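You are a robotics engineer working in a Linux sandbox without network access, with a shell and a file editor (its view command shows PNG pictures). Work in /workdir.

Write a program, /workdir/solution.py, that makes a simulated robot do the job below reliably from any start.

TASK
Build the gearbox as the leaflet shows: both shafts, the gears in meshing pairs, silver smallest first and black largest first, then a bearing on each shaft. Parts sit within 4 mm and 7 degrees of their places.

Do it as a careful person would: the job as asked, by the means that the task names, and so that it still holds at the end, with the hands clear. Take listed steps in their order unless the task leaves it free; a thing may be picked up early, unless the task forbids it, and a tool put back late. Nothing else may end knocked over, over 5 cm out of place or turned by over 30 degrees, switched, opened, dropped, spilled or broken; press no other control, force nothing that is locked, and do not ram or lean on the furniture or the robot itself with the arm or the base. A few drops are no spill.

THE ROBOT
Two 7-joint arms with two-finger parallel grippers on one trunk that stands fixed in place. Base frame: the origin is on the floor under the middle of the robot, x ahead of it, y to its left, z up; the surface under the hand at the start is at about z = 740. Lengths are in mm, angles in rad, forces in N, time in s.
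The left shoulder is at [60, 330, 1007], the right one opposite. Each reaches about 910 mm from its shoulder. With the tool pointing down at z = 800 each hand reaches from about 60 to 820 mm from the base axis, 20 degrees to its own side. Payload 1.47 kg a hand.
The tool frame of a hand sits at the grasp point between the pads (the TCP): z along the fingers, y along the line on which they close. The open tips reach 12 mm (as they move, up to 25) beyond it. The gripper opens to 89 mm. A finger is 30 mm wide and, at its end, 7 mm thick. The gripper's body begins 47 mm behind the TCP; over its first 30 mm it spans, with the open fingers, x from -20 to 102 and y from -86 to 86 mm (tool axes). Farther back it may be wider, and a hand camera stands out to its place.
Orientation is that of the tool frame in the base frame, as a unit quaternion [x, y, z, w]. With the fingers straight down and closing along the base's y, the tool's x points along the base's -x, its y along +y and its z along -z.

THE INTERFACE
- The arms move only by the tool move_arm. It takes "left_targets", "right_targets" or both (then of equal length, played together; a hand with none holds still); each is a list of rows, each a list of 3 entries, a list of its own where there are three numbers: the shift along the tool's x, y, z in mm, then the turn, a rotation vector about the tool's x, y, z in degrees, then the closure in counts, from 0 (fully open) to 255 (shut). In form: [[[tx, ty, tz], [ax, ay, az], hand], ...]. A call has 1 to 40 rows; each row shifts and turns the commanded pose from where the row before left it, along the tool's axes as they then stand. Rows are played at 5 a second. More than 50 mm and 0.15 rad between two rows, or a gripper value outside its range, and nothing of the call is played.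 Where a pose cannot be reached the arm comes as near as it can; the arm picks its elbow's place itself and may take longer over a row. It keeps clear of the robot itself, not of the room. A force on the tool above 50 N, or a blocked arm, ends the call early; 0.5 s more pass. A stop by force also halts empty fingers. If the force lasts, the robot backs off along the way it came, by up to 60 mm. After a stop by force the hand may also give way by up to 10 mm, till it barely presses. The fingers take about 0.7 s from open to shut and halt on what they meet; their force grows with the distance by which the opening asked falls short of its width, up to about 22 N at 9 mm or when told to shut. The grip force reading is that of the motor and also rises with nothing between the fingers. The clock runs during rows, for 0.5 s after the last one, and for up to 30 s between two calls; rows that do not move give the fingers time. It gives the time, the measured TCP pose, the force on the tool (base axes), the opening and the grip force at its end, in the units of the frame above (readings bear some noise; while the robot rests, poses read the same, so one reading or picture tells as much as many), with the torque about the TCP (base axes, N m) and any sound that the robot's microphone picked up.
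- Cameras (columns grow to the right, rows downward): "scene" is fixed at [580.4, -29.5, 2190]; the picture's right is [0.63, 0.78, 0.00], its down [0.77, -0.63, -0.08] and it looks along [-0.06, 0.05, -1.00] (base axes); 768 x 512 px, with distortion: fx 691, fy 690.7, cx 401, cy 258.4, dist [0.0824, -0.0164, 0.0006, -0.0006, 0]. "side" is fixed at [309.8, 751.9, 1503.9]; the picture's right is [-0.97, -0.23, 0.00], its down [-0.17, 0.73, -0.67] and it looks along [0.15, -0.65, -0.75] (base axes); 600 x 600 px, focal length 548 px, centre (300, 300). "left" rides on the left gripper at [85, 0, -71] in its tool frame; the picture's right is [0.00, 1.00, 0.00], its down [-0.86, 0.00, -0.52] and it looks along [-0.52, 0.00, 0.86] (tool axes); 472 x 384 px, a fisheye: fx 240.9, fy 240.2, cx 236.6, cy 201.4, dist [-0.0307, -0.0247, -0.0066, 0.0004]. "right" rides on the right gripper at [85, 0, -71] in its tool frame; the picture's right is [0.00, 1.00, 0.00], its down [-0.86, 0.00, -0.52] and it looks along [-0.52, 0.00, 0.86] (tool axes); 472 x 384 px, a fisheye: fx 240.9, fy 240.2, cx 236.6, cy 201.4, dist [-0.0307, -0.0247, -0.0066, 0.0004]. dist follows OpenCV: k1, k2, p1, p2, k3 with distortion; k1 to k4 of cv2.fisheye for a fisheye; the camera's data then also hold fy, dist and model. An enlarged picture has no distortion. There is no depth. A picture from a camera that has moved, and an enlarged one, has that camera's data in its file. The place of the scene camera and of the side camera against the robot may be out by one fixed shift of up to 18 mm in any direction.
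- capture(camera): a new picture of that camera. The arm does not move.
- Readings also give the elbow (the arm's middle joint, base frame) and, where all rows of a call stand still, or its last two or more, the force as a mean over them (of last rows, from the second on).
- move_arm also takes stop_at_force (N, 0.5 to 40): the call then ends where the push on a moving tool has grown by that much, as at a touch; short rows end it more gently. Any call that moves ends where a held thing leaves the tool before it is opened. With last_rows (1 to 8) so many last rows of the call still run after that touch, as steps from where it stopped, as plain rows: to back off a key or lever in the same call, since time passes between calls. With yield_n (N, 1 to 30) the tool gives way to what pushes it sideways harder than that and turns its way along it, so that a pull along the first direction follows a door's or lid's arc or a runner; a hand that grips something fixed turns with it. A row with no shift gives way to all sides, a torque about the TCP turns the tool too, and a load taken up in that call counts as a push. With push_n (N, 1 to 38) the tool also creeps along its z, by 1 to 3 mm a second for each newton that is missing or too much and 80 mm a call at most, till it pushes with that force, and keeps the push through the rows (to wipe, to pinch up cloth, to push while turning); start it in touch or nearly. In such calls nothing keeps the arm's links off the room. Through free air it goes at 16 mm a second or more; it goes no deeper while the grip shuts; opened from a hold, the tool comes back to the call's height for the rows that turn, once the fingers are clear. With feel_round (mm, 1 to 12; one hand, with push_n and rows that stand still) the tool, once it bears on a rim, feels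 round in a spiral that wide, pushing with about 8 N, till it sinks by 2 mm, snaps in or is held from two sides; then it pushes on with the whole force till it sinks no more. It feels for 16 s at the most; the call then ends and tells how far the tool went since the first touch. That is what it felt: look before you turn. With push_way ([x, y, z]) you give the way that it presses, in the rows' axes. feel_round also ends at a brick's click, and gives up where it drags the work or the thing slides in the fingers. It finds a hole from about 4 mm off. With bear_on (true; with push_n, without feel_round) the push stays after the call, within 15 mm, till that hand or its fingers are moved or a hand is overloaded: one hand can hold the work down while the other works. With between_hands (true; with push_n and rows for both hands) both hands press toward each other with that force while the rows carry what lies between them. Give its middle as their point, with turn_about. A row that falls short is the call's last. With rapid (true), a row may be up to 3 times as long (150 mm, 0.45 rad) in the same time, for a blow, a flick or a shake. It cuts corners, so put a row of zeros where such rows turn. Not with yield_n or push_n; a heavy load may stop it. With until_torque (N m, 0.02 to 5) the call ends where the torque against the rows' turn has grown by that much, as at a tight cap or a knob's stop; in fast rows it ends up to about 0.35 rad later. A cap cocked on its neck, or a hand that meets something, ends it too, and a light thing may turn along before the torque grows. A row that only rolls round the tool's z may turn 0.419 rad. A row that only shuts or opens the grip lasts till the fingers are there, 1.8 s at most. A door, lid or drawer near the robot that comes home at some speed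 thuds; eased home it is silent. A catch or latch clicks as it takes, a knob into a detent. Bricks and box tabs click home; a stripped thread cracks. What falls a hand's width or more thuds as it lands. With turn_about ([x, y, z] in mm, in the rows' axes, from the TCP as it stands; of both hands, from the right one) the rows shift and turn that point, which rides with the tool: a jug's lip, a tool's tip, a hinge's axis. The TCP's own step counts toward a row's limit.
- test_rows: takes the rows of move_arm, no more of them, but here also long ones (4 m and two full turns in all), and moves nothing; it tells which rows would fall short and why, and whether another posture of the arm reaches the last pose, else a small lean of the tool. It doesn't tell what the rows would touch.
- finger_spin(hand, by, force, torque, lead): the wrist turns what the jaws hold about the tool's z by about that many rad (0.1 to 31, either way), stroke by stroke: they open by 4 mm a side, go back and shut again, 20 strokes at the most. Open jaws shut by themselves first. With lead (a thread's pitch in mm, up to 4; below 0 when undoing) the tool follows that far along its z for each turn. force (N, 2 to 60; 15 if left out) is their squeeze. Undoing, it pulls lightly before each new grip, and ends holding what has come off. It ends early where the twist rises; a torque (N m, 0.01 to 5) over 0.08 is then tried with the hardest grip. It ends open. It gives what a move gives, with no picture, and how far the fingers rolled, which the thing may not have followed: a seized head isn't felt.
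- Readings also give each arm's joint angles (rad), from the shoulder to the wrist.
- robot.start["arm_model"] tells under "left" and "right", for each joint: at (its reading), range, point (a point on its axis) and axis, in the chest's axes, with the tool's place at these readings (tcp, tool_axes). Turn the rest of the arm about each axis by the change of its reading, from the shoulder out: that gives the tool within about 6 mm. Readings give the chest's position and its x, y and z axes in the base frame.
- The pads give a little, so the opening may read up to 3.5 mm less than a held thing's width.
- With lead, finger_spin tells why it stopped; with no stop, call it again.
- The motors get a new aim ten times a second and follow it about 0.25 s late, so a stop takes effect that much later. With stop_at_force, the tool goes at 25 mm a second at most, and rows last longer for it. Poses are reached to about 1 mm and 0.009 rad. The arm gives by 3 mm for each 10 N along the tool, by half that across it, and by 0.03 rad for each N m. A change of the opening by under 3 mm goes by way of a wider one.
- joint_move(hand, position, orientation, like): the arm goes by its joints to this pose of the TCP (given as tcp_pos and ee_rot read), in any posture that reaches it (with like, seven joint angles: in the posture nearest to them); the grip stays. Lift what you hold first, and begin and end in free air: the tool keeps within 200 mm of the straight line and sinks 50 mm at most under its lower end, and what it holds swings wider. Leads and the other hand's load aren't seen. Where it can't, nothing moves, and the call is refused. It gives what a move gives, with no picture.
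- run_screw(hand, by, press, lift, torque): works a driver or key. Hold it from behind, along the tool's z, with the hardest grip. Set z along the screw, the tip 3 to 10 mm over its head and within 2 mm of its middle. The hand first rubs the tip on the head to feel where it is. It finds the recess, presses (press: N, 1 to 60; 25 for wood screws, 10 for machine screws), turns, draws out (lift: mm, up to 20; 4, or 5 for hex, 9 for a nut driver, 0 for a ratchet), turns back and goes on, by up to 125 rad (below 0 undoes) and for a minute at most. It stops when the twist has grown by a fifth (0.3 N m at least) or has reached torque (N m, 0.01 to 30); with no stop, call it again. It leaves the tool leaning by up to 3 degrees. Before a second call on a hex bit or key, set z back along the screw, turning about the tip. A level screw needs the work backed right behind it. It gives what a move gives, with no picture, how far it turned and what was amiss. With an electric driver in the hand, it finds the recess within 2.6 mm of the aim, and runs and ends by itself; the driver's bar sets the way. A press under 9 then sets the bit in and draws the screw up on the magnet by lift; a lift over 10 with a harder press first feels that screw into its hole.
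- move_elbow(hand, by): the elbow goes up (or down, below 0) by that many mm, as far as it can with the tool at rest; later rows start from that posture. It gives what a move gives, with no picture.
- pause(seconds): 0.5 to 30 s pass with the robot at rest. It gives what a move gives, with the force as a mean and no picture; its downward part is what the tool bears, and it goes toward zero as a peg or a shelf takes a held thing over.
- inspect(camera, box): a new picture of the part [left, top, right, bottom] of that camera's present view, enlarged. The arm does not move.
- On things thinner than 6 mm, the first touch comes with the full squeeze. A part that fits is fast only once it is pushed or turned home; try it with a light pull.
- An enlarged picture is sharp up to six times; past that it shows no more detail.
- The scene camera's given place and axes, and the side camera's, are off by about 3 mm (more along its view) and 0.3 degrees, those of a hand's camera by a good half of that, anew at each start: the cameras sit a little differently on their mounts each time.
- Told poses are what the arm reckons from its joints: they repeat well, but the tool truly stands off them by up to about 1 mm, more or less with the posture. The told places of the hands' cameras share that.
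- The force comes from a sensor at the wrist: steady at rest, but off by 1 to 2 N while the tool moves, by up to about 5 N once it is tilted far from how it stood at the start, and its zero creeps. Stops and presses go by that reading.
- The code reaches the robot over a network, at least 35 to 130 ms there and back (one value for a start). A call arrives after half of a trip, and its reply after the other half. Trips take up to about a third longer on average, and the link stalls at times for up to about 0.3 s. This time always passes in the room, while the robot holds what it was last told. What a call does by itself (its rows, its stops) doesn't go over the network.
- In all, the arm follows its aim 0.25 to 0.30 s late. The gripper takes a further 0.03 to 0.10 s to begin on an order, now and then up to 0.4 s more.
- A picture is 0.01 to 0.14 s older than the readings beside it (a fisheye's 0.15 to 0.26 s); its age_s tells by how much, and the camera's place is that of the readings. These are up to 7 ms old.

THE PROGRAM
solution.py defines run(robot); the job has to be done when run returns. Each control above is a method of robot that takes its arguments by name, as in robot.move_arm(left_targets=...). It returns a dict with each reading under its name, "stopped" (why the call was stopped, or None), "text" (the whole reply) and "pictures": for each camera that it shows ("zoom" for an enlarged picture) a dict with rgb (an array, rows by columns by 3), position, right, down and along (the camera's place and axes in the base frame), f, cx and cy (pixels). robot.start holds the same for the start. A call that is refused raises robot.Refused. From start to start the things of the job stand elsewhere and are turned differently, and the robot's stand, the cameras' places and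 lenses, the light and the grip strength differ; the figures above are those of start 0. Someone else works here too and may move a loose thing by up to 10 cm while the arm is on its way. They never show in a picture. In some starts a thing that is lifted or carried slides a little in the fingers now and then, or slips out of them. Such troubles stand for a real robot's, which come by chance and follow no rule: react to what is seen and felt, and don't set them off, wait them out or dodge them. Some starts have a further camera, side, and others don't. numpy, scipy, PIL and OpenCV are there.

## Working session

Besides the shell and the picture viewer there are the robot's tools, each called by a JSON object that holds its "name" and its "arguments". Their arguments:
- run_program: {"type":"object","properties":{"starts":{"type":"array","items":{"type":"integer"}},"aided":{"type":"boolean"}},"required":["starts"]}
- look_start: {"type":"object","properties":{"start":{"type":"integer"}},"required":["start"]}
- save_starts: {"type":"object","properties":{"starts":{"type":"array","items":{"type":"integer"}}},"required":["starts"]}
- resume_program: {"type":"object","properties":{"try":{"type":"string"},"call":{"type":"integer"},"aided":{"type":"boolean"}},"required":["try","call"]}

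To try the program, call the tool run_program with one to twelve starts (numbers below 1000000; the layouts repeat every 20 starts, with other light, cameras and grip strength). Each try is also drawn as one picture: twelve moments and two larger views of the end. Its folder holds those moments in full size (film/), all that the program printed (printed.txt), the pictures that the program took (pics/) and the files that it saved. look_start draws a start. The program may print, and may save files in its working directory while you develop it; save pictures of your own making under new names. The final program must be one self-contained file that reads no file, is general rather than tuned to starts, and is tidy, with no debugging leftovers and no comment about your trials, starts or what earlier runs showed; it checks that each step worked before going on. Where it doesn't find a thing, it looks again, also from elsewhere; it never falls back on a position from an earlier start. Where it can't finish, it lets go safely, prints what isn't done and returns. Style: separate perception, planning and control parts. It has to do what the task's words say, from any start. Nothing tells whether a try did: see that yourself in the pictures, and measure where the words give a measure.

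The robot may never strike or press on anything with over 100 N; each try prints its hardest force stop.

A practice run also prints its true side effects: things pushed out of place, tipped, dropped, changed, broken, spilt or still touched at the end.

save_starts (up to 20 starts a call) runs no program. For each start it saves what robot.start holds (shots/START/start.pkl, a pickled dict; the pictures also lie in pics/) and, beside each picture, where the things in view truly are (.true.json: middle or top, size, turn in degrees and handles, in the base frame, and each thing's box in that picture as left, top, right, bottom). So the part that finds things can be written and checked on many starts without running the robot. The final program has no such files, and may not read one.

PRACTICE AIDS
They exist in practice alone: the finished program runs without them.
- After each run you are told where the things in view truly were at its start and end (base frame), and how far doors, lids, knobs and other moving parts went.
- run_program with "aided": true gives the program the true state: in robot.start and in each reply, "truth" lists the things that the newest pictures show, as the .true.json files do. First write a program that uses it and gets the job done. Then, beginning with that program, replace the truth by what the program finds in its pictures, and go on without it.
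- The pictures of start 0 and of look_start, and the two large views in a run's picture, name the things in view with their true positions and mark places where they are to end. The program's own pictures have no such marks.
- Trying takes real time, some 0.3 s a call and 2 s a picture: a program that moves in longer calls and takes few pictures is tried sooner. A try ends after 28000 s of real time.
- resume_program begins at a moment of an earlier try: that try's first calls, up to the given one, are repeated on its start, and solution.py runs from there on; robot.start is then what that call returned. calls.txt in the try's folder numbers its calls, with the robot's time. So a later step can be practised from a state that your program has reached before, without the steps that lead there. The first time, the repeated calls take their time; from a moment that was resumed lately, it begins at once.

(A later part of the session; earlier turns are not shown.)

{"name": "run_program", "arguments": {"starts": [40,41,42,43,44,45,46,47,48,49]}}

```text
start 40: the program ran to its end; ended at 517 s after 338 calls; force stops 0; side effects: none; picture: runs/015_start40/film.png
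truly, at the start (base frame, mm): crankcase half middle [502.0, 46.0, 768.0], turned 96.0 degrees; main shaft middle [578.0, 337.0, 805.0], turned -90.0 degrees; smallest silver gear middle [549.0, 449.0, 747.0], turned -105.0 degrees; small silver gear middle [447.0, 362.0, 756.0], turned 7.0 degrees; large silver gear middle [502.0, 266.0, 756.0], turned -139.0 degrees; largest silver gear middle [430.0, 432.0, 747.0], turned -150.0 degrees; ball bearing middle [628.0, 353.0, 751.0], turned 127.0 degrees; lay shaft middle [578.0, -257.0, 800.0], turned -90.0 degrees; largest black gear middle [520.0, -152.0, 756.0], turned 21.0 degrees; large black gear middle [346.0, -49.0, 747.0], turned -143.0 degrees; small black gear middle [500.0, -363.0, 747.0], turned 150.0 degrees; smallest black gear middle [352.0, -333.0, 747.0], turned 151.0 degrees; ball bearing middle [708.0, -276.0, 745.0], turned 25.0 degrees; lay shaft board middle [490.0, -215.0, 755.0], turned -90.0 degrees; main shaft board middle [490.0, 295.0, 755.0], turned -90.0 degrees; pebble middle [612.0, 447.0, 742.0], turned -40.0 degrees
truly, at the end (base frame, mm): crankcase half middle [502.0, 46.0, 768.0], turned 96.0 degrees; main shaft middle [500.0, 68.0, 810.0], turned -96.0 degrees; smallest silver gear middle [500.0, 68.0, 786.0], turned -101.0 degrees; small silver gear middle [500.0, 68.0, 800.0], turned 7.0 degrees; large silver gear middle [500.0, 68.0, 814.0], turned 59.0 degrees; largest silver gear middle [500.0, 68.0, 828.0], turned -156.0 degrees; ball bearing middle [495.0, 108.0, 840.0], turned 65.0 degrees; lay shaft middle [495.0, 108.0, 805.0], turned 107.0 degrees; largest black gear middle [496.0, 108.0, 786.0], turned 32.0 degrees; large black gear middle [495.0, 108.0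, 800.0], turned 118.0 degrees; small black gear middle [496.0, 108.0, 814.0], turned 114.0 degrees; smallest black gear middle [495.0, 108.0, 828.0], turned 156.0 degrees; ball bearing middle [500.0, 68.0, 840.0], turned -56.0 degrees; fallen leaf middle [355.0, 542.0, 742.0], turned -125.0 degrees; fallen leaf middle [420.0, 630.0, 742.0], turned 153.0 degrees
truly, parts that move: choke knob slides from 0 (shut) to 13 (open) mm: 0 at the start, 0 to 0 on the way, 0 at the end; idle screw turns from 0 (shut) to 540 (open) degrees: 180 at the start, 180 to 180 on the way, 180 at the end; throttle lever turns from 0 (shut) to 75 (open) degrees: -0 at the start, -0 to -0 on the way, -0 at the end
The gearbox is built.

start 41: the program ran to its end; ended at 533 s after 359 calls; force stops 0; side effects: none; picture: runs/015_start41/film.png
truly, at the start (base frame, mm): crankcase half middle [432.0, -43.0, 768.0], turned -86.0 degrees; main shaft middle [528.0, 237.0, 805.0], turned -90.0 degrees; smallest silver gear middle [271.0, 223.0, 747.0], turned 78.0 degrees; small silver gear middle [409.0, 163.0, 756.0], turned 55.0 degrees; large silver gear middle [287.0, -10.0, 747.0], turned -88.0 degrees; largest silver gear middle [471.0, 343.0, 747.0], turned -111.0 degrees; ball bearing middle [602.0, 302.0, 745.0], turned 65.0 degrees; lay shaft middle [542.0, -347.0, 800.0], turned -92.0 degrees; largest black gear middle [463.0, -336.0, 756.0], turned -150.0 degrees; large black gear middle [305.0, -115.0, 747.0], turned 90.0 degrees; small black gear middle [334.0, -356.0, 756.0], turned -34.0 degrees; smallest black gear middle [419.0, -439.0, 747.0], turned 60.0 degrees; ball bearing middle [676.0, -265.0, 745.0], turned 119.0 degrees; lay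 shaft board middle [456.0, -302.0, 755.0], turned -92.0 degrees; main shaft board middle [440.0, 195.0, 755.0], turned -90.0 degrees; oily cotton waste middle [717.0, -334.0, 756.0]
truly, at the end (base frame, mm): crankcase half middle [432.0, -43.0, 768.0], turned -86.0 degrees; main shaft middle [434.0, -65.0, 810.0], turned -19.0 degrees; smallest silver gear middle [434.0, -66.0, 786.0], turned 177.0 degrees; small silver gear middle [434.0, -65.0, 800.0], turned 62.0 degrees; large silver gear middle [434.0, -66.0, 814.0], turned 9.0 degrees; largest silver gear middle [434.0, -66.0, 828.0], turned -139.0 degrees; ball bearing middle [437.0, -105.0, 840.0], turned -149.0 degrees; lay shaft middle [437.0, -105.0, 805.0], turned -87.0 degrees; largest black gear middle [437.0, -105.0, 786.0], turned 161.0 degrees; large black gear middle [437.0, -105.0, 800.0], turned 4.0 degrees; small black gear middle [437.0, -105.0, 814.0], turned 156.0 degrees; smallest black gear middle [437.0, -106.0, 828.0], turned 69.0 degrees; ball bearing middle [433.0, -66.0, 840.0], turned -108.0 degrees; fallen leaf middle [370.0, 530.0, 742.0], turned 153.0 degrees; fallen leaf middle [305.0, 442.0, 742.0], turned -125.0 degrees
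truly, parts that move: choke knob slides from 0 (shut) to 13 (open) mm: 0 at the start, 0 to 0 on the way, 0 at the end
smallest black gear on the lay seat: the fingers closed to 0 mm, not on the smallest black gear
The gearbox is built.

start 42: the program ran to its end; ended at 538 s after 354 calls; force stops 0; side effects: none; picture: runs/015_start42/film.png
truly, at the start (base frame, mm): crankcase half middle [391.0, -1.0, 768.0], turned 99.0 degrees; main shaft middle [528.0, 287.0, 805.0], turned -90.0 degrees; smallest silver gear middle [310.0, 339.0, 751.0], turned 148.0 degrees; small silver gear middle [415.0, 176.0, 756.0], turned 86.0 degrees; large silver gear middle [311.0, 236.0, 756.0], turned -161.0 degrees; largest silver gear middle [486.0, 391.0, 747.0], turned 30.0 degrees; ball bearing middle [625.0, 370.0, 745.0], turned 130.0 degrees; lay shaft middle [540.0, -292.0, 800.0], turned -89.0 degrees; largest black gear middle [370.0, -427.0, 747.0], turned -155.0 degrees; large black gear middle [475.0, -286.0, 756.0], turned 117.0 degrees; small black gear middle [476.0, -395.0, 747.0], turned -103.0 degrees; smallest black gear middle [312.0, -238.0, 752.0], turned 22.0 degrees; ball bearing middle [529.0, 35.0, 745.0], turned 61.0 degrees; lay shaft board middle [452.0, -251.0, 755.0], turned -89.0 degrees; main shaft board middle [440.0, 245.0, 755.0], turned -90.0 degrees; sweet wrapper middle [583.0, 409.0, 740.0], its own corners [[561.0, 406.0, 740.0], [599.0, 395.0, 740.0], [605.0, 412.0, 740.0], [567.0, 424.0, 740.0]], 100% lying open
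truly, at the end (base frame, mm): crankcase half middle [391.0, -1.0, 768.0], turned 99.0 degrees; main shaft middle [388.0, 21.0, 810.0], turned 102.0 degrees; smallest silver gear middle [388.0, 21.0, 786.0], turned 140.0 degrees; small silver gear middle [388.0, 21.0, 800.0], turned -94.0 degrees; large silver gear middle [388.0, 21.0, 814.0], turned 147.0 degrees; largest silver gear middle [388.0, 21.0, 828.0], turned 16.0 degrees; ball bearing middle [382.0, 61.0, 840.0], turned 98.0 degrees; lay shaft middle [382.0, 61.0, 805.0], turned 11.0 degrees; largest black gear middle [381.0, 61.0, 786.0], turned -134.0 degrees; large black gear middle [381.0, 61.0, 800.0], turned -156.0 degrees; small black gear middle [382.0, 61.0, 814.0], turned -65.0 degrees; smallest black gear middle [382.0, 61.0, 828.0], turned -52.0 degrees; ball bearing middle [388.0, 21.0, 840.0], turned -115.0 degrees; fallen leaf middle [305.0, 492.0, 742.0], turned -125.0 degrees; fallen leaf middle [370.0, 580.0, 742.0], turned 153.0 degrees
truly, parts that move: choke knob slides from 0 (shut) to 13 (open) mm: 0 at the start, 0 to 0 on the way, 0 at the end
The gearbox is built.

start 43: the program ran to its end; ended at 509 s after 339 calls; force stops 0; side effects: none; picture: runs/015_start43/film.png
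truly, at the start (base frame, mm): crankcase half middle [413.0, 58.0, 768.0], turned -93.0 degrees; main shaft middle [478.0, 337.0, 805.0], turned -90.0 degrees; smallest silver gear middle [318.0, 395.0, 747.0], turned 143.0 degrees; small silver gear middle [277.0, 163.0, 747.0], turned -13.0 degrees; large silver gear middle [294.0, 17.0, 747.0], turned -98.0 degrees; largest silver gear middle [324.0, 316.0, 756.0], turned -174.0 degrees; ball bearing middle [538.0, -21.0, 745.0], turned -24.0 degrees; lay shaft middle [474.0, -229.0, 800.0], turned -87.0 degrees; largest black gear middle [336.0, -225.0, 756.0], turned 146.0 degrees; large black gear middle [441.0, -368.0, 747.0], turned 107.0 degrees; small black gear middle [284.0, -98.0, 752.0], turned 13.0 degrees; smallest black gear middle [326.0, -331.0, 747.0], turned -172.0 degrees; ball bearing middle [616.0, -339.0, 745.0], turned 55.0 degrees; gearbox leaflet middle [688.0, 191.0, 873.0], turned -94.0 degrees; lay shaft board middle [384.0, -191.0, 755.0], turned -87.0 degrees; main shaft board middle [390.0, 295.0, 755.0], turned -90.0 degrees
truly, at the end (base frame, mm): crankcase half middle [413.0, 58.0, 768.0], turned -93.0 degrees; main shaft middle [412.0, 36.0, 810.0], turned -27.0 degrees; smallest silver gear middle [412.0, 37.0, 786.0], turned 143.0 degrees; small silver gear middle [412.0, 36.0, 800.0], turned -27.0 degrees; large silver gear middle [411.0, 36.0, 814.0], turned 175.0 degrees; largest silver gear middle [412.0, 37.0, 828.0], turned -180.0 degrees; ball bearing middle [412.0, 36.0, 840.0], turned -179.0 degrees; lay shaft middle [410.0, -4.0, 805.0], turned 180.0 degrees; largest black gear middle [410.0, -4.0, 786.0], turned 114.0 degrees; large black gear middle [410.0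, -4.0, 800.0], turned 81.0 degrees; small black gear middle [410.0, -4.0, 814.0], turned -179.0 degrees; smallest black gear middle [410.0, -4.0, 828.0], turned 163.0 degrees; ball bearing middle [410.0, -4.0, 840.0], turned -114.0 degrees; fallen leaf middle [255.0, 542.0, 742.0], turned -125.0 degrees; fallen leaf middle [320.0, 630.0, 742.0], turned 153.0 degrees
truly, parts that move: choke knob slides from 0 (shut) to 13 (open) mm: 0 at the start, 0 to 0 on the way, 0 at the end; idle screw turns from 0 (shut) to 540 (open) degrees: 180 at the start, 180 to 180 on the way, 180 at the end; throttle lever turns from 0 (shut) to 75 (open) degrees: -0 at the start, -0 to -0 on the way, -0 at the end
The gearbox is built.

start 44: the program ran to its end; ended at 516 s after 333 calls; force stops 0; side effects: none; picture: runs/015_start44/film.png
truly, at the start (base frame, mm): crankcase half middle [463.0, -21.0, 768.0], turned -89.0 degrees; main shaft middle [528.0, 311.0, 805.0], turned -77.0 degrees; smallest silver gear middle [325.0, -14.0, 747.0], turned -132.0 degrees; small silver gear middle [469.0, 233.0, 756.0], turned -165.0 degrees; large silver gear middle [340.0, 73.0, 747.0], turned -26.0 degrees; largest silver gear middle [341.0, 303.0, 756.0], turned -21.0 degrees; ball bearing middle [597.0, -61.0, 745.0], turned -59.0 degrees; lay shaft middle [528.0, -307.0, 800.0], turned -90.0 degrees; largest black gear middle [320.0, -92.0, 747.0], turned -157.0 degrees; large black gear middle [301.0, -211.0, 753.0], turned 31.0 degrees; small black gear middle [427.0, -203.0, 756.0], turned 46.0 degrees; smallest black gear middle [336.0, -325.0, 756.0], turned -74.0 degrees; ball bearing middle [681.0, -133.0, 745.0], turned -165.0 degrees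; main shaft board middle [452.0, 250.0, 755.0], turned -77.0 degrees; lay shaft board middle [440.0, -265.0, 755.0], turned -90.0 degrees; gearbox leaflet middle [753.0, 136.0, 873.0], turned -94.0 degrees
truly, at the end (base frame, mm): crankcase half middle [463.0, -21.0, 768.0], turned -89.0 degrees; main shaft middle [463.0, -42.0, 810.0], turned -10.0 degrees; smallest silver gear middle [464.0, -42.0, 786.0], turned 16.0 degrees; small silver gear middle [464.0, -42.0, 800.0], turned -153.0 degrees; large silver gear middle [463.0, -42.0, 814.0], turned 60.0 degrees; largest silver gear middle [464.0, -42.0, 828.0], turned 55.0 degrees; ball bearing middle [464.0, -42.0, 840.0], turned 155.0 degrees; lay shaft middle [464.0, -82.0, 805.0], turned -90.0 degrees; largest black gear middle [464.0, -82.0, 786.0], turned 74.0 degrees; large black gear middle [464.0, -83.0, 800.0], turned -68.0 degrees; small black gear middle [464.0, -83.0, 814.0], turned -120.0 degrees; smallest black gear middle [464.0, -82.0, 828.0], turned 146.0 degrees; ball bearing middle [464.0, -82.0, 840.0], turned -150.0 degrees; fallen leaf middle [305.0, 492.0, 742.0], turned -125.0 degrees; fallen leaf middle [370.0, 580.0, 742.0], turned 153.0 degrees
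The gearbox is built.

start 45: the program ran to its end; ended at 623 s after 432 calls; force stops 0; side effects: none; picture: runs/015_start45/film.png
truly, at the start (base frame, mm): crankcase half middle [410.0, -10.0, 768.0], turned -90.0 degrees; main shaft middle [478.0, 287.0, 805.0], turned -90.0 degrees; smallest silver gear middle [391.0, 273.0, 756.0], turned -151.0 degrees; small silver gear middle [378.0, 379.0, 747.0], turned -67.0 degrees; large silver gear middle [250.0, 98.0, 747.0], turned 3.0 degrees; largest silver gear middle [282.0, 344.0, 751.0], turned 81.0 degrees; ball bearing middle [554.0, 109.0, 745.0], turned 15.0 degrees; lay shaft middle [472.0, -297.0, 800.0], turned -91.0 degrees; largest black gear middle [400.0, -301.0, 756.0], turned -101.0 degrees; large black gear middle [291.0, -43.0, 747.0], turned 33.0 degrees; small black gear middle [412.0, -410.0, 747.0], turned -61.0 degrees; smallest black gear middle [233.0, -303.0, 747.0], turned -65.0 degrees; ball bearing middle [581.0, -178.0, 745.0], turned 166.0 degrees; main shaft board middle [390.0, 245.0, 755.0], turned -90.0 degrees; lay shaft board middle [385.0, -254.0, 755.0], turned -91.0 degrees; pebble middle [512.0, 397.0, 742.0], turned -40.0 degrees
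truly, at the end (base frame, mm): crankcase half middle [410.0, -10.0, 768.0], turned -90.0 degrees; main shaft middle [410.0, -32.0, 810.0], turned -22.0 degrees; smallest silver gear middle [410.0, -33.0, 786.0], turned -141.0 degrees; small silver gear middle [410.0, -32.0, 800.0], turned -78.0 degrees; large silver gear middle [410.0, -32.0, 814.0], turned -176.0 degrees; largest silver gear middle [410.0, -32.0, 828.0], turned 80.0 degrees; ball bearing middle [410.0, -72.0, 840.0], turned 93.0 degrees; lay shaft middle [410.0, -72.0, 805.0], turned -85.0 degrees; largest black gear middle [410.0, -72.0, 786.0], turned -65.0 degrees; large black gear middle [410.0, -72.0, 800.0], turned 0.0 degrees; small black gear middle [410.0, -72.0, 814.0], turned -47.0 degrees; smallest black gear middle [410.0, -72.0, 828.0], turned -147.0 degrees; ball bearing middle [410.0, -32.0, 840.0], turned -23.0 degrees; fallen leaf middle [320.0, 580.0, 742.0], turned 153.0 degrees; fallen leaf middle [255.0, 492.0, 742.0], turned -125.0 degrees
truly, parts that move: choke knob slides from 0 (shut) to 13 (open) mm: 0 at the start, 0 to 0 on the way, 0 at the end
large black gear on the lay seat: the fingers met something on the way to the large black gear
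smallest black gear on the lay seat: the fingers met something on the way to the smallest black gear
smallest black gear on the lay seat: the fingers met something on the way to the smallest black gear
smallest black gear on the lay seat: the fingers met something on the way to the smallest black gear
smallest black gear on the lay seat: the fingers met something on the way to the smallest black gear
smallest black gear on the lay seat: the fingers met something on the way to the smallest black gear
smallest black gear on the lay seat: the fingers met something on the way to the smallest black gear
The gearbox is built.

start 46: the program ran to its end; ended at 615 s after 394 calls; force stops 0; side effects: none; picture: runs/015_start46/film.png
truly, at the start (base frame, mm): crankcase half middle [425.0, -50.0, 768.0], turned -94.0 degrees; main shaft middle [478.0, 237.0, 805.0], turned -90.0 degrees; smallest silver gear middle [261.0, -34.0, 747.0], turned -175.0 degrees; small silver gear middle [438.0, 334.0, 747.0], turned -88.0 degrees; large silver gear middle [280.0, 99.0, 752.0], turned -131.0 degrees; largest silver gear middle [286.0, 323.0, 747.0], turned 177.0 degrees; ball bearing middle [533.0, 137.0, 750.0], turned 98.0 degrees; lay shaft middle [472.0, -364.0, 800.0], turned -93.0 degrees; largest black gear middle [396.0, -416.0, 751.0], turned 50.0 degrees; large black gear middle [271.0, -134.0, 747.0], turned -53.0 degrees; small black gear middle [309.0, -236.0, 756.0], turned -135.0 degrees; smallest black gear middle [280.0, -426.0, 747.0], turned 138.0 degrees; ball bearing middle [489.0, -241.0, 754.0], turned -26.0 degrees; main shaft board middle [390.0, 195.0, 755.0], turned -90.0 degrees; pebble middle [512.0, 347.0, 742.0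], turned -40.0 degrees; sweet wrapper middle [533.0, 359.0, 740.0], its own corners [[511.0, 356.0, 740.0], [549.0, 345.0, 740.0], [555.0, 362.0, 740.0], [517.0, 374.0, 740.0]], 100% lying open
truly, at the end (base frame, mm): crankcase half middle [425.0, -50.0, 768.0], turned -94.0 degrees; main shaft middle [423.0, -72.0, 810.0], turned -25.0 degrees; smallest silver gear middle [423.0, -71.0, 786.0], turned -15.0 degrees; small silver gear middle [423.0, -71.0, 800.0], turned -83.0 degrees; large silver gear middle [423.0, -72.0, 814.0], turned 30.0 degrees; largest silver gear middle [423.0, -72.0, 828.0], turned 168.0 degrees; ball bearing middle [420.0, -111.0, 840.0], turned 180.0 degrees; lay shaft middle [421.0, -112.0, 805.0], turned 174.0 degrees; largest black gear middle [421.0, -111.0, 786.0], turned -131.0 degrees; large black gear middle [421.0, -111.0, 800.0], turned -93.0 degrees; small black gear middle [421.0, -112.0, 814.0], turned -136.0 degrees; smallest black gear middle [421.0, -112.0, 828.0], turned 155.0 degrees; ball bearing middle [423.0, -71.0, 840.0], turned 75.0 degrees; fallen leaf middle [320.0, 530.0, 742.0], turned 153.0 degrees; fallen leaf middle [255.0, 442.0, 742.0], turned -125.0 degrees
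truly, parts that move: choke knob slides from 0 (shut) to 13 (open) mm: 0 at the start, 0 to 0 on the way, 0 at the end
ball bearing on the main seat: the ball bearing slipped out of the fingers
The gearbox is built.

start 47: the program ran to its end; ended at 1333 s after 665 calls; force stops 0; side effects: none; picture: runs/015_start47/film.png
truly, at the start (base frame, mm): crankcase half middle [397.0, -54.0, 768.0], turned 20.0 degrees; main shaft middle [478.0, 237.0, 805.0], turned -90.0 degrees; smallest silver gear middle [243.0, 153.0, 747.0], turned -83.0 degrees; small silver gear middle [281.0, 355.0, 747.0], turned -167.0 degrees; large silver gear middle [380.0, 286.0, 754.0], turned -50.0 degrees; largest silver gear middle [411.0, 370.0, 747.0], turned -43.0 degrees; ball bearing middle [519.0, 157.0, 754.0], turned -141.0 degrees; lay shaft middle [478.0, -357.0, 800.0], turned -90.0 degrees; largest black gear middle [390.0, -300.0, 756.0], turned 113.0 degrees; large black gear middle [272.0, -255.0, 756.0], turned -22.0 degrees; small black gear middle [400.0, -436.0, 747.0], turned 93.0 degrees; smallest black gear middle [323.0, -427.0, 747.0], turned -5.0 degrees; ball bearing middle [529.0, -202.0, 745.0], turned -111.0 degrees; main shaft board middle [390.0, 195.0, 755.0], turned -90.0 degrees; lay shaft board middle [390.0, -315.0, 755.0], turned -90.0 degrees; pebble middle [512.0, 347.0, 742.0], turned -40.0 degrees
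truly, at the end (base frame, mm): crankcase half middle [397.0, -54.0, 768.0], turned 20.0 degrees; main shaft middle [418.0, -46.0, 810.0], turned 108.0 degrees; smallest silver gear middle [418.0, -46.0, 786.0], turned 137.0 degrees; small silver gear middle [418.0, -47.0, 800.0], turned 87.0 degrees; large silver gear middle [418.0, -47.0, 814.0], turned -113.0 degrees; largest silver gear middle [424.0, 0.0, 797.0], turned -170.0 degrees; ball bearing middle [519.0, 157.0, 754.0], turned -141.0 degrees; lay shaft middle [456.0, -32.0, 805.0], turned -71.0 degrees; largest black gear middle [456.0, -32.0, 786.0], turned 125.0 degrees; large black gear middle [456.0, -32.0, 800.0], turned -32.0 degrees; small black gear middle [456.0, -32.0, 814.0], turned 37.0 degrees; smallest black gear middle [323.0, -427.0, 747.0], turned -5.0 degrees; ball bearing middle [529.0, -202.0, 745.0], turned -111.0 degrees; fallen leaf middle [320.0, 530.0, 742.0], turned 153.0 degrees; fallen leaf middle [255.0, 442.0, 742.0], turned -125.0 degrees
truly, parts that move: choke knob slides from 0 (shut) to 13 (open) mm: 0 at the start, 0 to 0 on the way, 0 at the end; idle screw turns from 0 (shut) to 540 (open) degrees: 180 at the start, 180 to 180 on the way, 180 at the end
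largest silver gear on the main seat: the fingers closed to 0 mm, not on the largest silver gear
largest silver gear on the main seat: the largest silver gear slipped out of the fingers
largest silver gear on the main seat: no fitting pose is in the right arm's reach
largest silver gear on the main seat: no fitting pose is in the right arm's reach
largest silver gear on the main seat: no fitting pose is in the right arm's reach
largest silver gear on the main seat: no fitting pose is in the right arm's reach
largest silver gear on the main seat: no fitting pose is in the right arm's reach
largest silver gear on the main seat: no fitting pose is in the right arm's reach
largest silver gear on the main seat: no fitting pose is in the right arm's reach
largest silver gear on the main seat: the largest silver gear does not lie as it was seen
largest silver gear on the main seat: no fitting pose is in the right arm's reach
Stopped: the largest silver gear is not to be found
Not done: largest silver gear on the main seat, smallest black gear on the lay seat, ball bearing on the main seat, ball bearing on the lay seat

start 48: the program did not end by itself; ended at 349 s after 235 calls; force stops 0; side effects: none; picture: runs/015_start48/film.png
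truly, at the start (base frame, mm): crankcase half middle [436.0, -174.0, 768.0], turned -100.0 degrees; main shaft middle [528.0, 137.0, 805.0], turned -90.0 degrees; smallest silver gear middle [293.0, -20.0, 747.0], turned -29.0 degrees; small silver gear middle [419.0, 2.0, 753.0], turned -115.0 degrees; large silver gear middle [339.0, 266.0, 747.0], turned 90.0 degrees; largest silver gear middle [498.0, 13.0, 756.0], turned -156.0 degrees; ball bearing middle [566.0, 5.0, 751.0], turned 145.0 degrees; lay shaft middle [528.0, -457.0, 800.0], turned -90.0 degrees; largest black gear middle [417.0, -596.0, 747.0], turned 56.0 degrees; large black gear middle [385.0, -491.0, 756.0], turned 52.0 degrees; small black gear middle [473.0, -467.0, 756.0], turned 93.0 degrees; smallest black gear middle [305.0, -541.0, 747.0], turned -158.0 degrees; ball bearing middle [581.0, -497.0, 750.0], turned -20.0 degrees; lay shaft board middle [440.0, -415.0, 755.0], turned -90.0 degrees; main shaft board middle [440.0, 95.0, 755.0], turned -90.0 degrees; big screwdriver middle [656.0, -661.0, 753.0], turned 33.0 degrees
truly, at the end (base frame, mm): crankcase half middle [436.0, -174.0, 768.0], turned -100.0 degrees; main shaft middle [432.0, -196.0, 810.0], turned -36.0 degrees; smallest silver gear middle [432.0, -195.0, 786.0], turned 142.0 degrees; small silver gear middle [432.0, -196.0, 800.0], turned -111.0 degrees; large silver gear middle [453.0, -107.0, 783.0], turned 36.0 degrees; largest silver gear middle [498.0, 13.0, 756.0], turned -156.0 degrees; ball bearing middle [566.0, 5.0, 751.0], turned 145.0 degrees; lay shaft middle [425.0, -235.0, 805.0], turned 108.0 degrees; largest black gear middle [425.0, -235.0, 786.0], turned -151.0 degrees; large black gear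 middle [425.0, -235.0, 800.0], turned -130.0 degrees; small black gear middle [473.0, -467.0, 756.0], turned 93.0 degrees; smallest black gear middle [305.0, -541.0, 747.0], turned -158.0 degrees; ball bearing middle [581.0, -497.0, 750.0], turned -20.0 degrees; fallen leaf middle [370.0, 430.0, 742.0], turned 153.0 degrees; fallen leaf middle [305.0, 342.0, 742.0], turned -125.0 degrees; lay shaft board middle [440.0, -415.0, 755.0], turned -90.0 degrees
large silver gear on the main seat: the large silver gear does not sit in its place

start 49: the program ran to its end; ended at 521 s after 370 calls; force stops 0; side effects: none; picture: runs/015_start49/film.png
truly, at the start (base frame, mm): crankcase half middle [521.0, -140.0, 768.0], turned -89.0 degrees; main shaft middle [578.0, 137.0, 805.0], turned -90.0 degrees; smallest silver gear middle [339.0, 112.0, 747.0], turned 176.0 degrees; small silver gear middle [453.0, 249.0, 747.0], turned 141.0 degrees; large silver gear middle [363.0, 49.0, 756.0], turned -67.0 degrees; largest silver gear middle [492.0, 53.0, 756.0], turned -21.0 degrees; ball bearing middle [574.0, 283.0, 745.0], turned -123.0 degrees; lay shaft middle [578.0, -457.0, 800.0], turned -90.0 degrees; largest black gear middle [381.0, -165.0, 747.0], turned 30.0 degrees; large black gear middle [394.0, -267.0, 747.0], turned -83.0 degrees; small black gear middle [517.0, -581.0, 747.0], turned -111.0 degrees; smallest black gear middle [369.0, -348.0, 756.0], turned -31.0 degrees; ball bearing middle [647.0, -228.0, 745.0], turned -40.0 degrees; main shaft board middle [490.0, 95.0, 755.0], turned -90.0 degrees; pebble middle [612.0, 247.0, 742.0], turned -40.0 degrees; fallen leaf middle [355.0, 342.0, 742.0], turned -125.0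 degrees
truly, at the end (base frame, mm): crankcase half middle [521.0, -140.0, 768.0], turned -89.0 degrees; main shaft middle [522.0, -162.0, 810.0], turned -24.0 degrees; smallest silver gear middle [521.0, -162.0, 786.0], turned -103.0 degrees; small silver gear middle [522.0, -161.0, 800.0], turned 126.0 degrees; large silver gear middle [521.0, -162.0, 814.0], turned 109.0 degrees; largest silver gear middle [521.0, -162.0, 828.0], turned 146.0 degrees; ball bearing middle [522.0, -162.0, 840.0], turned -112.0 degrees; lay shaft middle [522.0, -202.0, 805.0], turned -91.0 degrees; largest black gear middle [523.0, -202.0, 786.0], turned -15.0 degrees; large black gear middle [522.0, -202.0, 800.0], turned -74.0 degrees; small black gear middle [522.0, -202.0, 814.0], turned 75.0 degrees; smallest black gear middle [522.0, -202.0, 828.0], turned 175.0 degrees; ball bearing middle [522.0, -202.0, 840.0], turned 5.0 degrees; fallen leaf middle [420.0, 430.0, 742.0], turned 153.0 degrees; fallen leaf middle [355.0, 342.0, 742.0], turned -125.0 degrees
ball bearing on the main seat: no fitting pose is in the right arm's reach
ball bearing on the main seat: no fitting pose is in the left arm's reach
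The gearbox is built.
```

```bash
cd /workdir; ls runs/015_start48 | head -20; tail -5 runs/015_start48/printed.txt; tail -5 runs/015_start48/calls.txt; tail -40 runs/015_start48/log.txt | cut -c1-260
```

```text
calls.txt
film
film.png
log.txt
pics
printed.txt
solution.py
v001.pkl
v002.pkl
v003.pkl
v004.pkl
v005.pkl
v006.pkl
v007.pkl
v008.pkl
v009.pkl
v010.pkl
v011.pkl
v012.pkl
v013.pkl
large silver gear on the main seat: the large silver gear does not sit in its place
231 348.8 s inspect
232 348.9 s inspect
233 349.0 s inspect
234 349.0 s inspect
235 349.1 s inspect
  look_at v046
  see_held <large silver gear [ 432.82 -194.96  880.77] tilt 0.3 yaw 90.3 sc 0.63>
  measure_held <[ 0.82  0.11 23.74] tilt 0.2 yaw -5.3>
  play l t293 n7 <[ 431.88 -195.5   909.73] tilt 0.2 yaw 74.3> err [ 0.32 -0.4   0.47]/0.2 j7 2.40 el 1200 F [ 0.  0. -1.] op 41.2 
  play l t294 n3 <[ 431.88 -195.5   899.73] tilt 0.2 yaw 74.3> err [ 0.22  0.2  -0.53]/0.2 j7 2.40 el 1198 F [ 0.  0. -1.] op 41.2 
  play l t297 n20 <[ 431.88 -195.5   838.03] tilt 0.2 yaw 74.3> err [ 0.32 -0.5  49.77]/0.3 j7 2.40 el 1197 F [ 0.  0. -1.] op 41.2 stopped in row 10 (left hand): changed by as much as was asked; the commanded pose now lies on the row's lin
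  play l t298 n1 <[ 432.2 -196.   887.8] tilt 0.2 yaw 74.3> err [0.5 0.5 0.6]/0.2 j7 2.40 el 1198 F [0. 0. 0.] op 49.2 
  play l t299 n4 <[ 432.2 -196.   909. ] tilt 0.2 yaw 74.3> err [-0.1  0.   0.8]/0.2 j7 2.40 el 1201 F [0. 0. 0.] op 49.2 
  play l t301 n4 <[ 432.27 -194.67  909.  ] tilt 0.0 yaw 75.0> err [ 0.03  0.47 -0.5 ]/0.2 j7 2.40 el 1203 F [0. 0. 0.] op 88.3 
  look_wide v047
  find_case_again <[ 432.08 -194.59  776.  ] tilt 0.0 yaw -100.4>
  look_at v048
  see_fitted <large silver gear [ 432.62 -194.86  853.97] tilt 0.3 yaw 79.1 sc 0.12>
  check FAILED
  play l t305 n15 <[ 432.08 -194.59  909.  ] tilt 0.0 yaw -15.0> err [ 0.12  0.29 -0.5 ]/0.3 j7 0.93 el 1193 F [ 0.  0. -0.] op 88.3 
  look_wide v049
  find_case_again <[ 432.57 -194.36  776.  ] tilt 0.0 yaw -100.3>
  look_at v050
  see_fitted <large silver gear [ 433.16 -193.57  843.93] tilt 0.2 yaw -16.6 sc 0.07>
  check FAILED
  play l t310 n23 <[ 200.  630. 1030.] tilt 0.0 yaw -15.0> err [-3.3 -0.6  1.2]/0.2 j7 -1.02 el 1261 F [ 0.  0. -0.] op 88.3 
  play l t312 n4 <[ 200.  630. 1030.] tilt 0.0 yaw -15.0> err [-0.2 -0.5  0.2]/0.2 j7 -1.02 el 1262 F [ 0.  0. -0.] op 88.3 
  play r t316 n15 <[ 432.3 -194.2  905. ] tilt 0.0 yaw -75.0> err [-2.   1.1 -1.6]/0.7 j7 1.84 el 1299 F [0. 1. 0.] op 88.8 
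  look_at v051
  parts_on []
  fallen_parts large silver gear at [ 432.3 -194.2  783. ] [<large silver gear [ 479.27 -227.74  771.64] tilt 83.5 yaw -123.8 sc 0.35>, <large silver gear [ 498.32 -202.09  763.09] tilt 88.2 yaw -119.0 sc 0.15>, <large silver gear [ 454.86 -158.59  777.2 ] til
  examine nothing at <large silver gear [ 432.3 -194.2  783. ] tilt 0.0 yaw 0.0 sc 1.00>
  play r t332 n34 <[ 479.27 -227.74  905.  ] tilt 0.0 yaw 165.0> err [0.23 0.24 0.2 ]/0.1 j7 -2.00 el 1217 F [0. 0. 0.] op 88.8 
  look_at v052
  parts_on []
  fallen_parts large silver gear at [ 479.27 -227.74  771.64] [<large silver gear [ 471.76 -262.01  770.09] tilt 64.5 yaw 156.5 sc 0.23>, <large silver gear [ 470.85 -289.55  730.09] tilt 65.0 yaw 117.8 sc 0.18>, <large silver gear [ 466.61 -268.37  770.69] ti
  examine nothing at <large silver gear [ 479.27 -227.74  771.64] tilt 83.5 yaw -123.8 sc 0.35>
  play r t339 n6 <[ 432.3 -194.2 1010. ] tilt 0.0 yaw 165.0> err [-0.4  0.  -0.5]/0.1 j7 -1.94 el 1232 F [0. 1. 0.] op 88.8 
  look_at v053
  look_at v054
  look_at v055
  look_at v056
  parts_on []
  play r t347 n14 <[ 200. -630. 1030.] tilt 0.0 yaw 105.0> err [ 2.5 -1.7  1.1]/0.3 j7 -1.95 el 1082 F [0. 0. 0.] op 88.8 
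  play r t348 n4 <[ 200. -630. 1030.] tilt 0.0 yaw 105.0> err [0.4 0.7 0.1]/0.3 j7 -1.95 el 1081 F [0. 0. 0.] op 88.3 
```

```bash
cd /workdir; cat dev/ctx.sh dev/v.py dev/lib.py dev/ed.py; nproc; free -g
```

```text
#!/bin/bash
# ctx.sh run pattern before after
grep -n -B${3:-8} -A${4:-8} -- "$2" /workdir/runs/$1/log.txt | cut -c1-${W:-200}
exec(open('/workdir/dev/lib.py').read())
def vload(run,n):
    p,m,t,h=load(f'/workdir/runs/{run}/v{int(n):03d}.pkl')
    return View(p,m and Pose(*m)),Pose(*t),h and Pose(*h)
if __name__=='__main__' and len(sys.argv)>2:
    ims=[vload(sys.argv[1],n)[0].picture['rgb'].copy() for n in sys.argv[2:]]
    for im,n in zip(ims,sys.argv[2:]): cv2.putText(im,n,(5,20),0,0.6,(255,255,0),2)
    S=float(os.environ.get('S',0.75))
    sheet([cv2.resize(i,None,fx=S,fy=S,interpolation=cv2.INTER_AREA) for i in ims],min(len(ims),int(os.environ.get('C',5))))
import sys,pickle,glob,time,os,json
PIXEL=float(os.environ.get('PIXEL',0.5))
for _f in sorted(glob.glob('/workdir/src/[a-z]_*.py')): exec(compile(open(_f).read(),_f,'exec'))
from PIL import Image
np.set_printoptions(precision=2,suppress=True,linewidth=200)
def load(f): return pickle.load(open(f,'rb'))
def draw(view,edges,pose,scale=1,col=(0,255,0),im=None):
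    if im is None: im=cv2.resize(view.picture['rgb'],None,fx=scale,fy=scale,interpolation=cv2.INTER_CUBIC)
    for u in (view.project(pose.apply(edges[:,:3]))+0.5)*scale-0.5:
        x,y=int(round(u[0])),int(round(u[1]))
        if 0<=x<im.shape[1] and 0<=y<im.shape[0]: im[y,x]=col
    return im
def sheet(ims,cols,f='/tmp/m.png'):
    h=max(i.shape[0] for i in ims); w=max(i.shape[1] for i in ims)
    ims=[np.pad(i,((0,h-i.shape[0]),(0,w-i.shape[1]),(0,0))) for i in ims]
    while len(ims)%cols: ims.append(ims[0]*0)
    Image.fromarray(np.vstack([np.hstack(ims[i:i+cols]) for i in range(0,len(ims),cols)])).save(f)
def rect(view,pose,xs,ys,z):
    P=np.stack(np.broadcast_arrays(xs[None,:],ys[:,None],z),-1).astype(float)
    return sample(view.rgb,view.project(pose.apply(P)))
CAL=load('/workdir/dev/cal.pkl')
def hview(s,name):
    p=load(f'/workdir/runs/009_start{s}/{name}.pkl')
    d=[np.linalg.norm(np.array(p['position'])-p['last'][h+'_tcp_pos']) for h in('left','right')]
    h=('left','right')[int(np.argmin(d))]
    return View(p,Pose(*CAL[s,h]))
def hovers(word):
    for s in (2,6,8,11,14,19):
        for i,t in enumerate(load(f'/workdir/runs/009_start{s}/truth.pkl')):
            if word in t['name'] and 'board' not in t['name'] and 'leaflet' not in t['name'] and os.path.exists(f'/workdir/runs/009_start{s}/p{i}_hover.pkl'): yield s,i,t
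def sviews(s):
    run=f'/workdir/runs/009_start{s}/'; T=load(run+'truth.pkl')
    sv=View(load(run+'scene.pkl')); tiles=[View(load(f)) for f in sorted(glob.glob(run+'tile*.pkl'))]
    case=find_case([sv]+tiles,(200,-400),(750,400),(0,1))
    shift=np.array(T[0]['centre'])-case.apply([-22.3,0,-8])
    return [View(v.picture,Pose(v.camera.axes.T@shift)) for v in [sv]+tiles],T
def pload(f):
    j=json.load(open(f[:-4]+'.json')); j['rgb']=np.array(Image.open(f).convert('RGB')); return j
import re
def sub(f,a,b,n=1):
    p='/workdir/src/'+f; s=open(p).read()
    assert a in s, ('missing',f,a[:70])
    open(p,'w').write(s.replace(a,b) if n==0 else s.replace(a,b,n))
def block(f,start,end,new):
    p='/workdir/src/'+f; s=open(p).read()
    a=s.index(start); b=s.index(end,a+1) if end else len(s)
    open(p,'w').write(s[:a]+new+s[b:])
2
               total        used        free      shared  buff/cache   available
Mem:               3           0           3           0           0           3
Swap:              0           0           0
```

```bash
cd /workdir; dmesg 2>/dev/null | tail -5; cat /sys/fs/cgroup/memory.max /sys/fs/cgroup/memory.peak /sys/fs/cgroup/memory.events 2>/dev/null; cat /sys/fs/cgroup/memory/memory.{limit_in_bytes,max_usage_in_bytes,oom_control} 2>/dev/null; ls -la --time-style=full-iso runs/015_start4*/log.txt; ls runs/015_start48/pics | tail -14; tail -14 runs/015_start48/calls.txt; ls -la --time-style=full-iso runs/015_start48/pics | tail -5;  ls -la --time-style=full-iso runs/015_start48/v001.pkl; df -h /workdir | tail -1
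```

```text
9223372036854771712
4011057152
oom_kill_disable 0
under_oom 0
oom_kill 0
-rw-r--r-- 1 agent agent 34165 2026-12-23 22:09:56.215832063 +0000 runs/015_start40/log.txt
-rw-r--r-- 1 agent agent 36542 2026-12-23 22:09:18.234613097 +0000 runs/015_start41/log.txt
-rw-r--r-- 1 agent agent 35919 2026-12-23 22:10:35.969771054 +0000 runs/015_start42/log.txt
-rw-r--r-- 1 agent agent 33975 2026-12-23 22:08:57.767962748 +0000 runs/015_start43/log.txt
-rw-r--r-- 1 agent agent 33515 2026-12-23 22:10:16.992027284 +0000 runs/015_start44/log.txt
-rw-r--r-- 1 agent agent 44405 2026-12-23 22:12:51.986465724 +0000 runs/015_start45/log.txt
-rw-r--r-- 1 agent agent 40585 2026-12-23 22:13:08.136176295 +0000 runs/015_start46/log.txt
-rw-r--r-- 1 agent agent 77398 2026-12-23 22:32:36.143114278 +0000 runs/015_start47/log.txt
-rw-r--r-- 1 agent agent 23087 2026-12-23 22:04:09.006993760 +0000 runs/015_start48/log.txt
-rw-r--r-- 1 agent agent 37873 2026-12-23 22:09:12.018444481 +0000 runs/015_start49/log.txt
261_zoom.json
261_zoom.png
262_zoom.json
262_zoom.png
263_zoom.json
263_zoom.png
264_zoom.json
264_zoom.png
265_zoom.json
265_zoom.png
266_zoom.json
266_zoom.png
267_zoom.json
267_zoom.png
222 339.7 s inspect
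223 339.7 s inspect
224 343.5 s test_rows
225 346.9 s move_arm
226 348.4 s move_arm
227 348.4 s capture
228 348.5 s inspect
229 348.6 s inspect
230 348.7 s inspect
231 348.8 s inspect
232 348.9 s inspect
233 349.0 s inspect
234 349.0 s inspect
235 349.1 s inspect
-rw-r--r-- 1 agent agent 620322 1970-01-01 00:00:00.000000000 +0000 265_zoom.png
-rw-r--r-- 1 agent agent    197 1970-01-01 00:00:00.000000000 +0000 266_zoom.json
-rw-r--r-- 1 agent agent 508289 1970-01-01 00:00:00.000000000 +0000 266_zoom.png
-rw-r--r-- 1 agent agent    199 1970-01-01 00:00:00.000000000 +0000 267_zoom.json
-rw-r--r-- 1 agent agent 531916 1970-01-01 00:00:00.000000000 +0000 267_zoom.png
-rw-r--r-- 1 agent agent 544530 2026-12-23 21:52:59.594217889 +0000 runs/015_start48/v001.pkl
/dev/vda        252G  4.6G   77G   6% /
```

View /workdir/runs/015_start48/film.png

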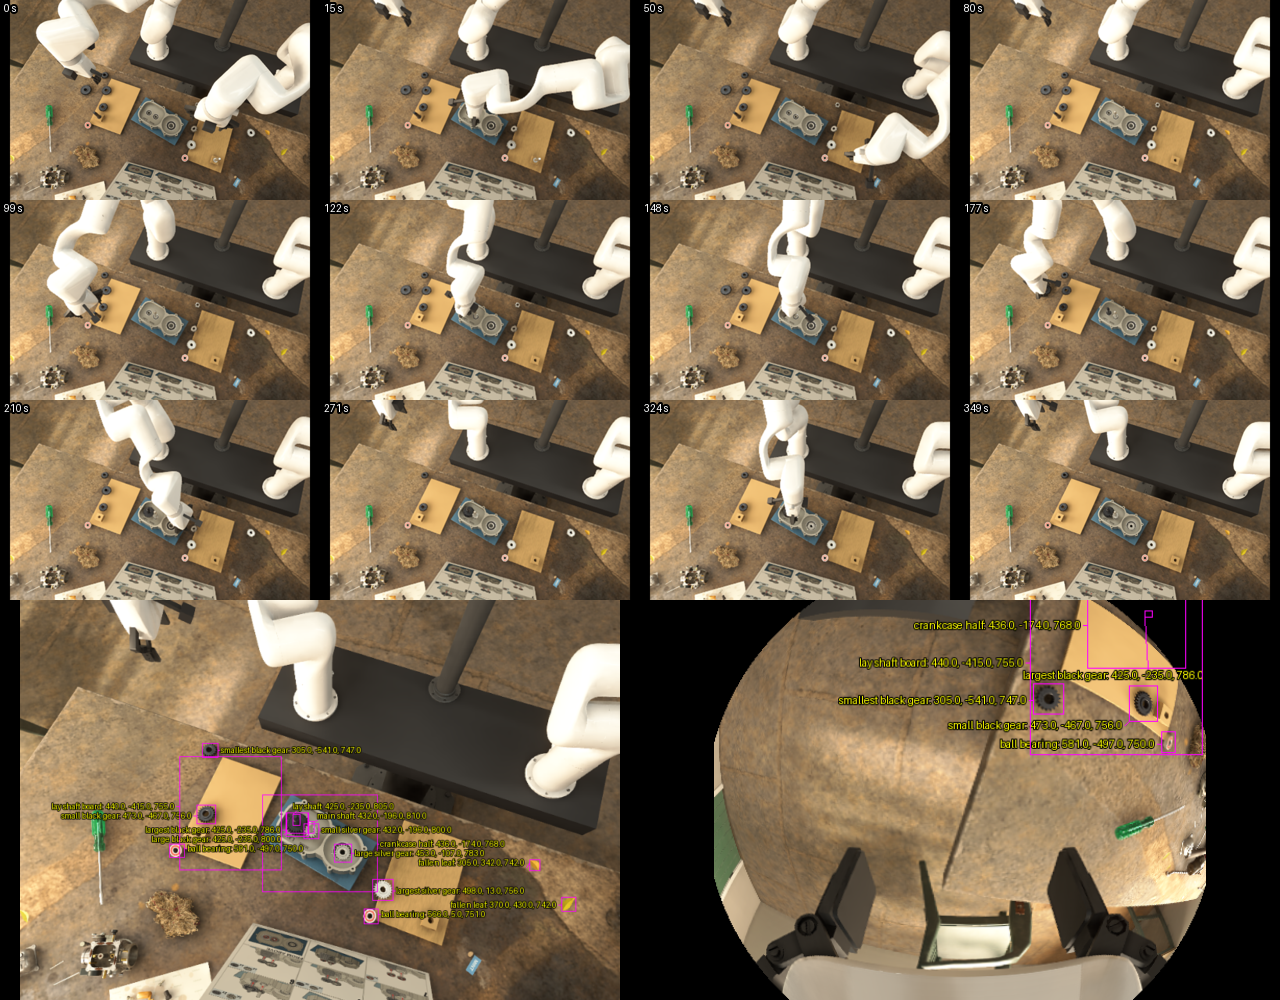

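```bash
cd /workdir; tail -62 runs/015_start48/log.txt | head -30 | cut -c1-260; python3 dev/v.py 015_start48 43 44 45 46 47 48
```

```text
  look_wide v041
  find_case_again <[ 431.89 -196.25  776.  ] tilt 0.0 yaw -100.3>
  look_at v042
  see_fitted <large black gear [ 424.68 -235.92  800.6 ] tilt 0.1 yaw -84.4 sc 0.48>
  check OK large black gear on the lay seat <[ 424.68 -235.92  800.6 ] tilt 0.1 yaw -84.4> off [-0.02 -0.32  0.6 ] cpu 46
  play r t271 n14 <[ 200. -630. 1030.] tilt 0.0 yaw -90.0> err [ 1.8 -0.4  0.5]/0.4 j7 1.26 el 1156 F [0. 0. 0.] op 88.8 
  play l t275 n13 <[340.27 266.26 905.  ] tilt 0.0 yaw 75.0> err [ 1.13 -0.16 -0.6 ]/0.2 j7 1.62 el 1281 F [0. 0. 0.] op 88.8 
  look_at v043
  parts_on [<large silver gear [338.29 266.67 747.  ] tilt 0.0 yaw 90.0 sc 0.83>]
  find <large silver gear [338.29 266.67 747.  ] tilt 0.0 yaw 90.0 sc 0.83>
  choose 494 options, best 0.6, took 0.8
  play l t279 n13 <[338.29 266.67 831.02] tilt 0.0 yaw 123.2> err [-0.39  0.23  0.48]/0.3 j7 2.37 el 1297 F [0. 0. 0.] op 58.0 
  look_at v044
  choose 494 options, best -4.3, took -4.3
  approach [<[338.64 266.55 766.02] tilt 0.0 yaw 123.4>, <large silver gear [338.64 266.55 747.  ] tilt 0.0 yaw 128.1 sc 0.81>]
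  play l t283 n18 <[338.64 266.55 766.02] tilt 0.0 yaw 123.4> err [ 1.16  0.05 -0.72]/0.3 j7 2.38 el 1303 F [0. 0. 0.] op 58.0 
  play l t285 n1 <[338.64 266.55 766.02] tilt 0.0 yaw 123.4> err [ 0.76  0.15 -1.12]/0.3 j7 2.38 el 1303 F [0. 0. 0.] op 41.2 
  play l t287 n4 <[338.64 266.55 796.02] tilt 0.0 yaw 123.4> err [ 0.76 -0.25 -0.62]/0.3 j7 2.37 el 1304 F [ 0.  0. -1.] op 41.2 
  pick <[ 0.23 -0.   17.9 ] tilt 0.2 yaw -4.7>
  play l t291 n17 <[ 431.86 -196.55  905.  ] tilt 0.2 yaw 84.9> err [ 0.84  0.65 -0.5 ]/0.2 j7 2.57 el 1200 F [ 0.  0. -1.] op 41.2 
  look_wide v045
  find_case_again <[ 432.27 -194.67  776.  ] tilt 0.0 yaw -100.4>
  look_at v046
  see_held <large silver gear [ 432.82 -194.96  880.77] tilt 0.3 yaw 90.3 sc 0.63>
  measure_held <[ 0.82  0.11 23.74] tilt 0.2 yaw -5.3>
  play l t293 n7 <[ 431.88 -195.5   909.73] tilt 0.2 yaw 74.3> err [ 0.32 -0.4   0.47]/0.2 j7 2.40 el 1200 F [ 0.  0. -1.] op 41.2 
  play l t294 n3 <[ 431.88 -195.5   899.73] tilt 0.2 yaw 74.3> err [ 0.22  0.2  -0.53]/0.2 j7 2.40 el 1198 F [ 0.  0. -1.] op 41.2 
  play l t297 n20 <[ 431.88 -195.5   838.03] tilt 0.2 yaw 74.3> err [ 0.32 -0.5  49.77]/0.3 j7 2.40 el 1197 F [ 0.  0. -1.] op 41.2 stopped in row 10 (left hand): changed by as much as was asked; the commanded pose now lies on the row's lin
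  play l t298 n1 <[ 432.2 -196.   887.8] tilt 0.2 yaw 74.3> err [0.5 0.5 0.6]/0.2 j7 2.40 el 1198 F [0. 0. 0.] op 49.2 
  play l t299 n4 <[ 432.2 -196.   909. ] tilt 0.2 yaw 74.3> err [-0.1  0.   0.8]/0.2 j7 2.40 el 1201 F [0. 0. 0.] op 49.2 
```

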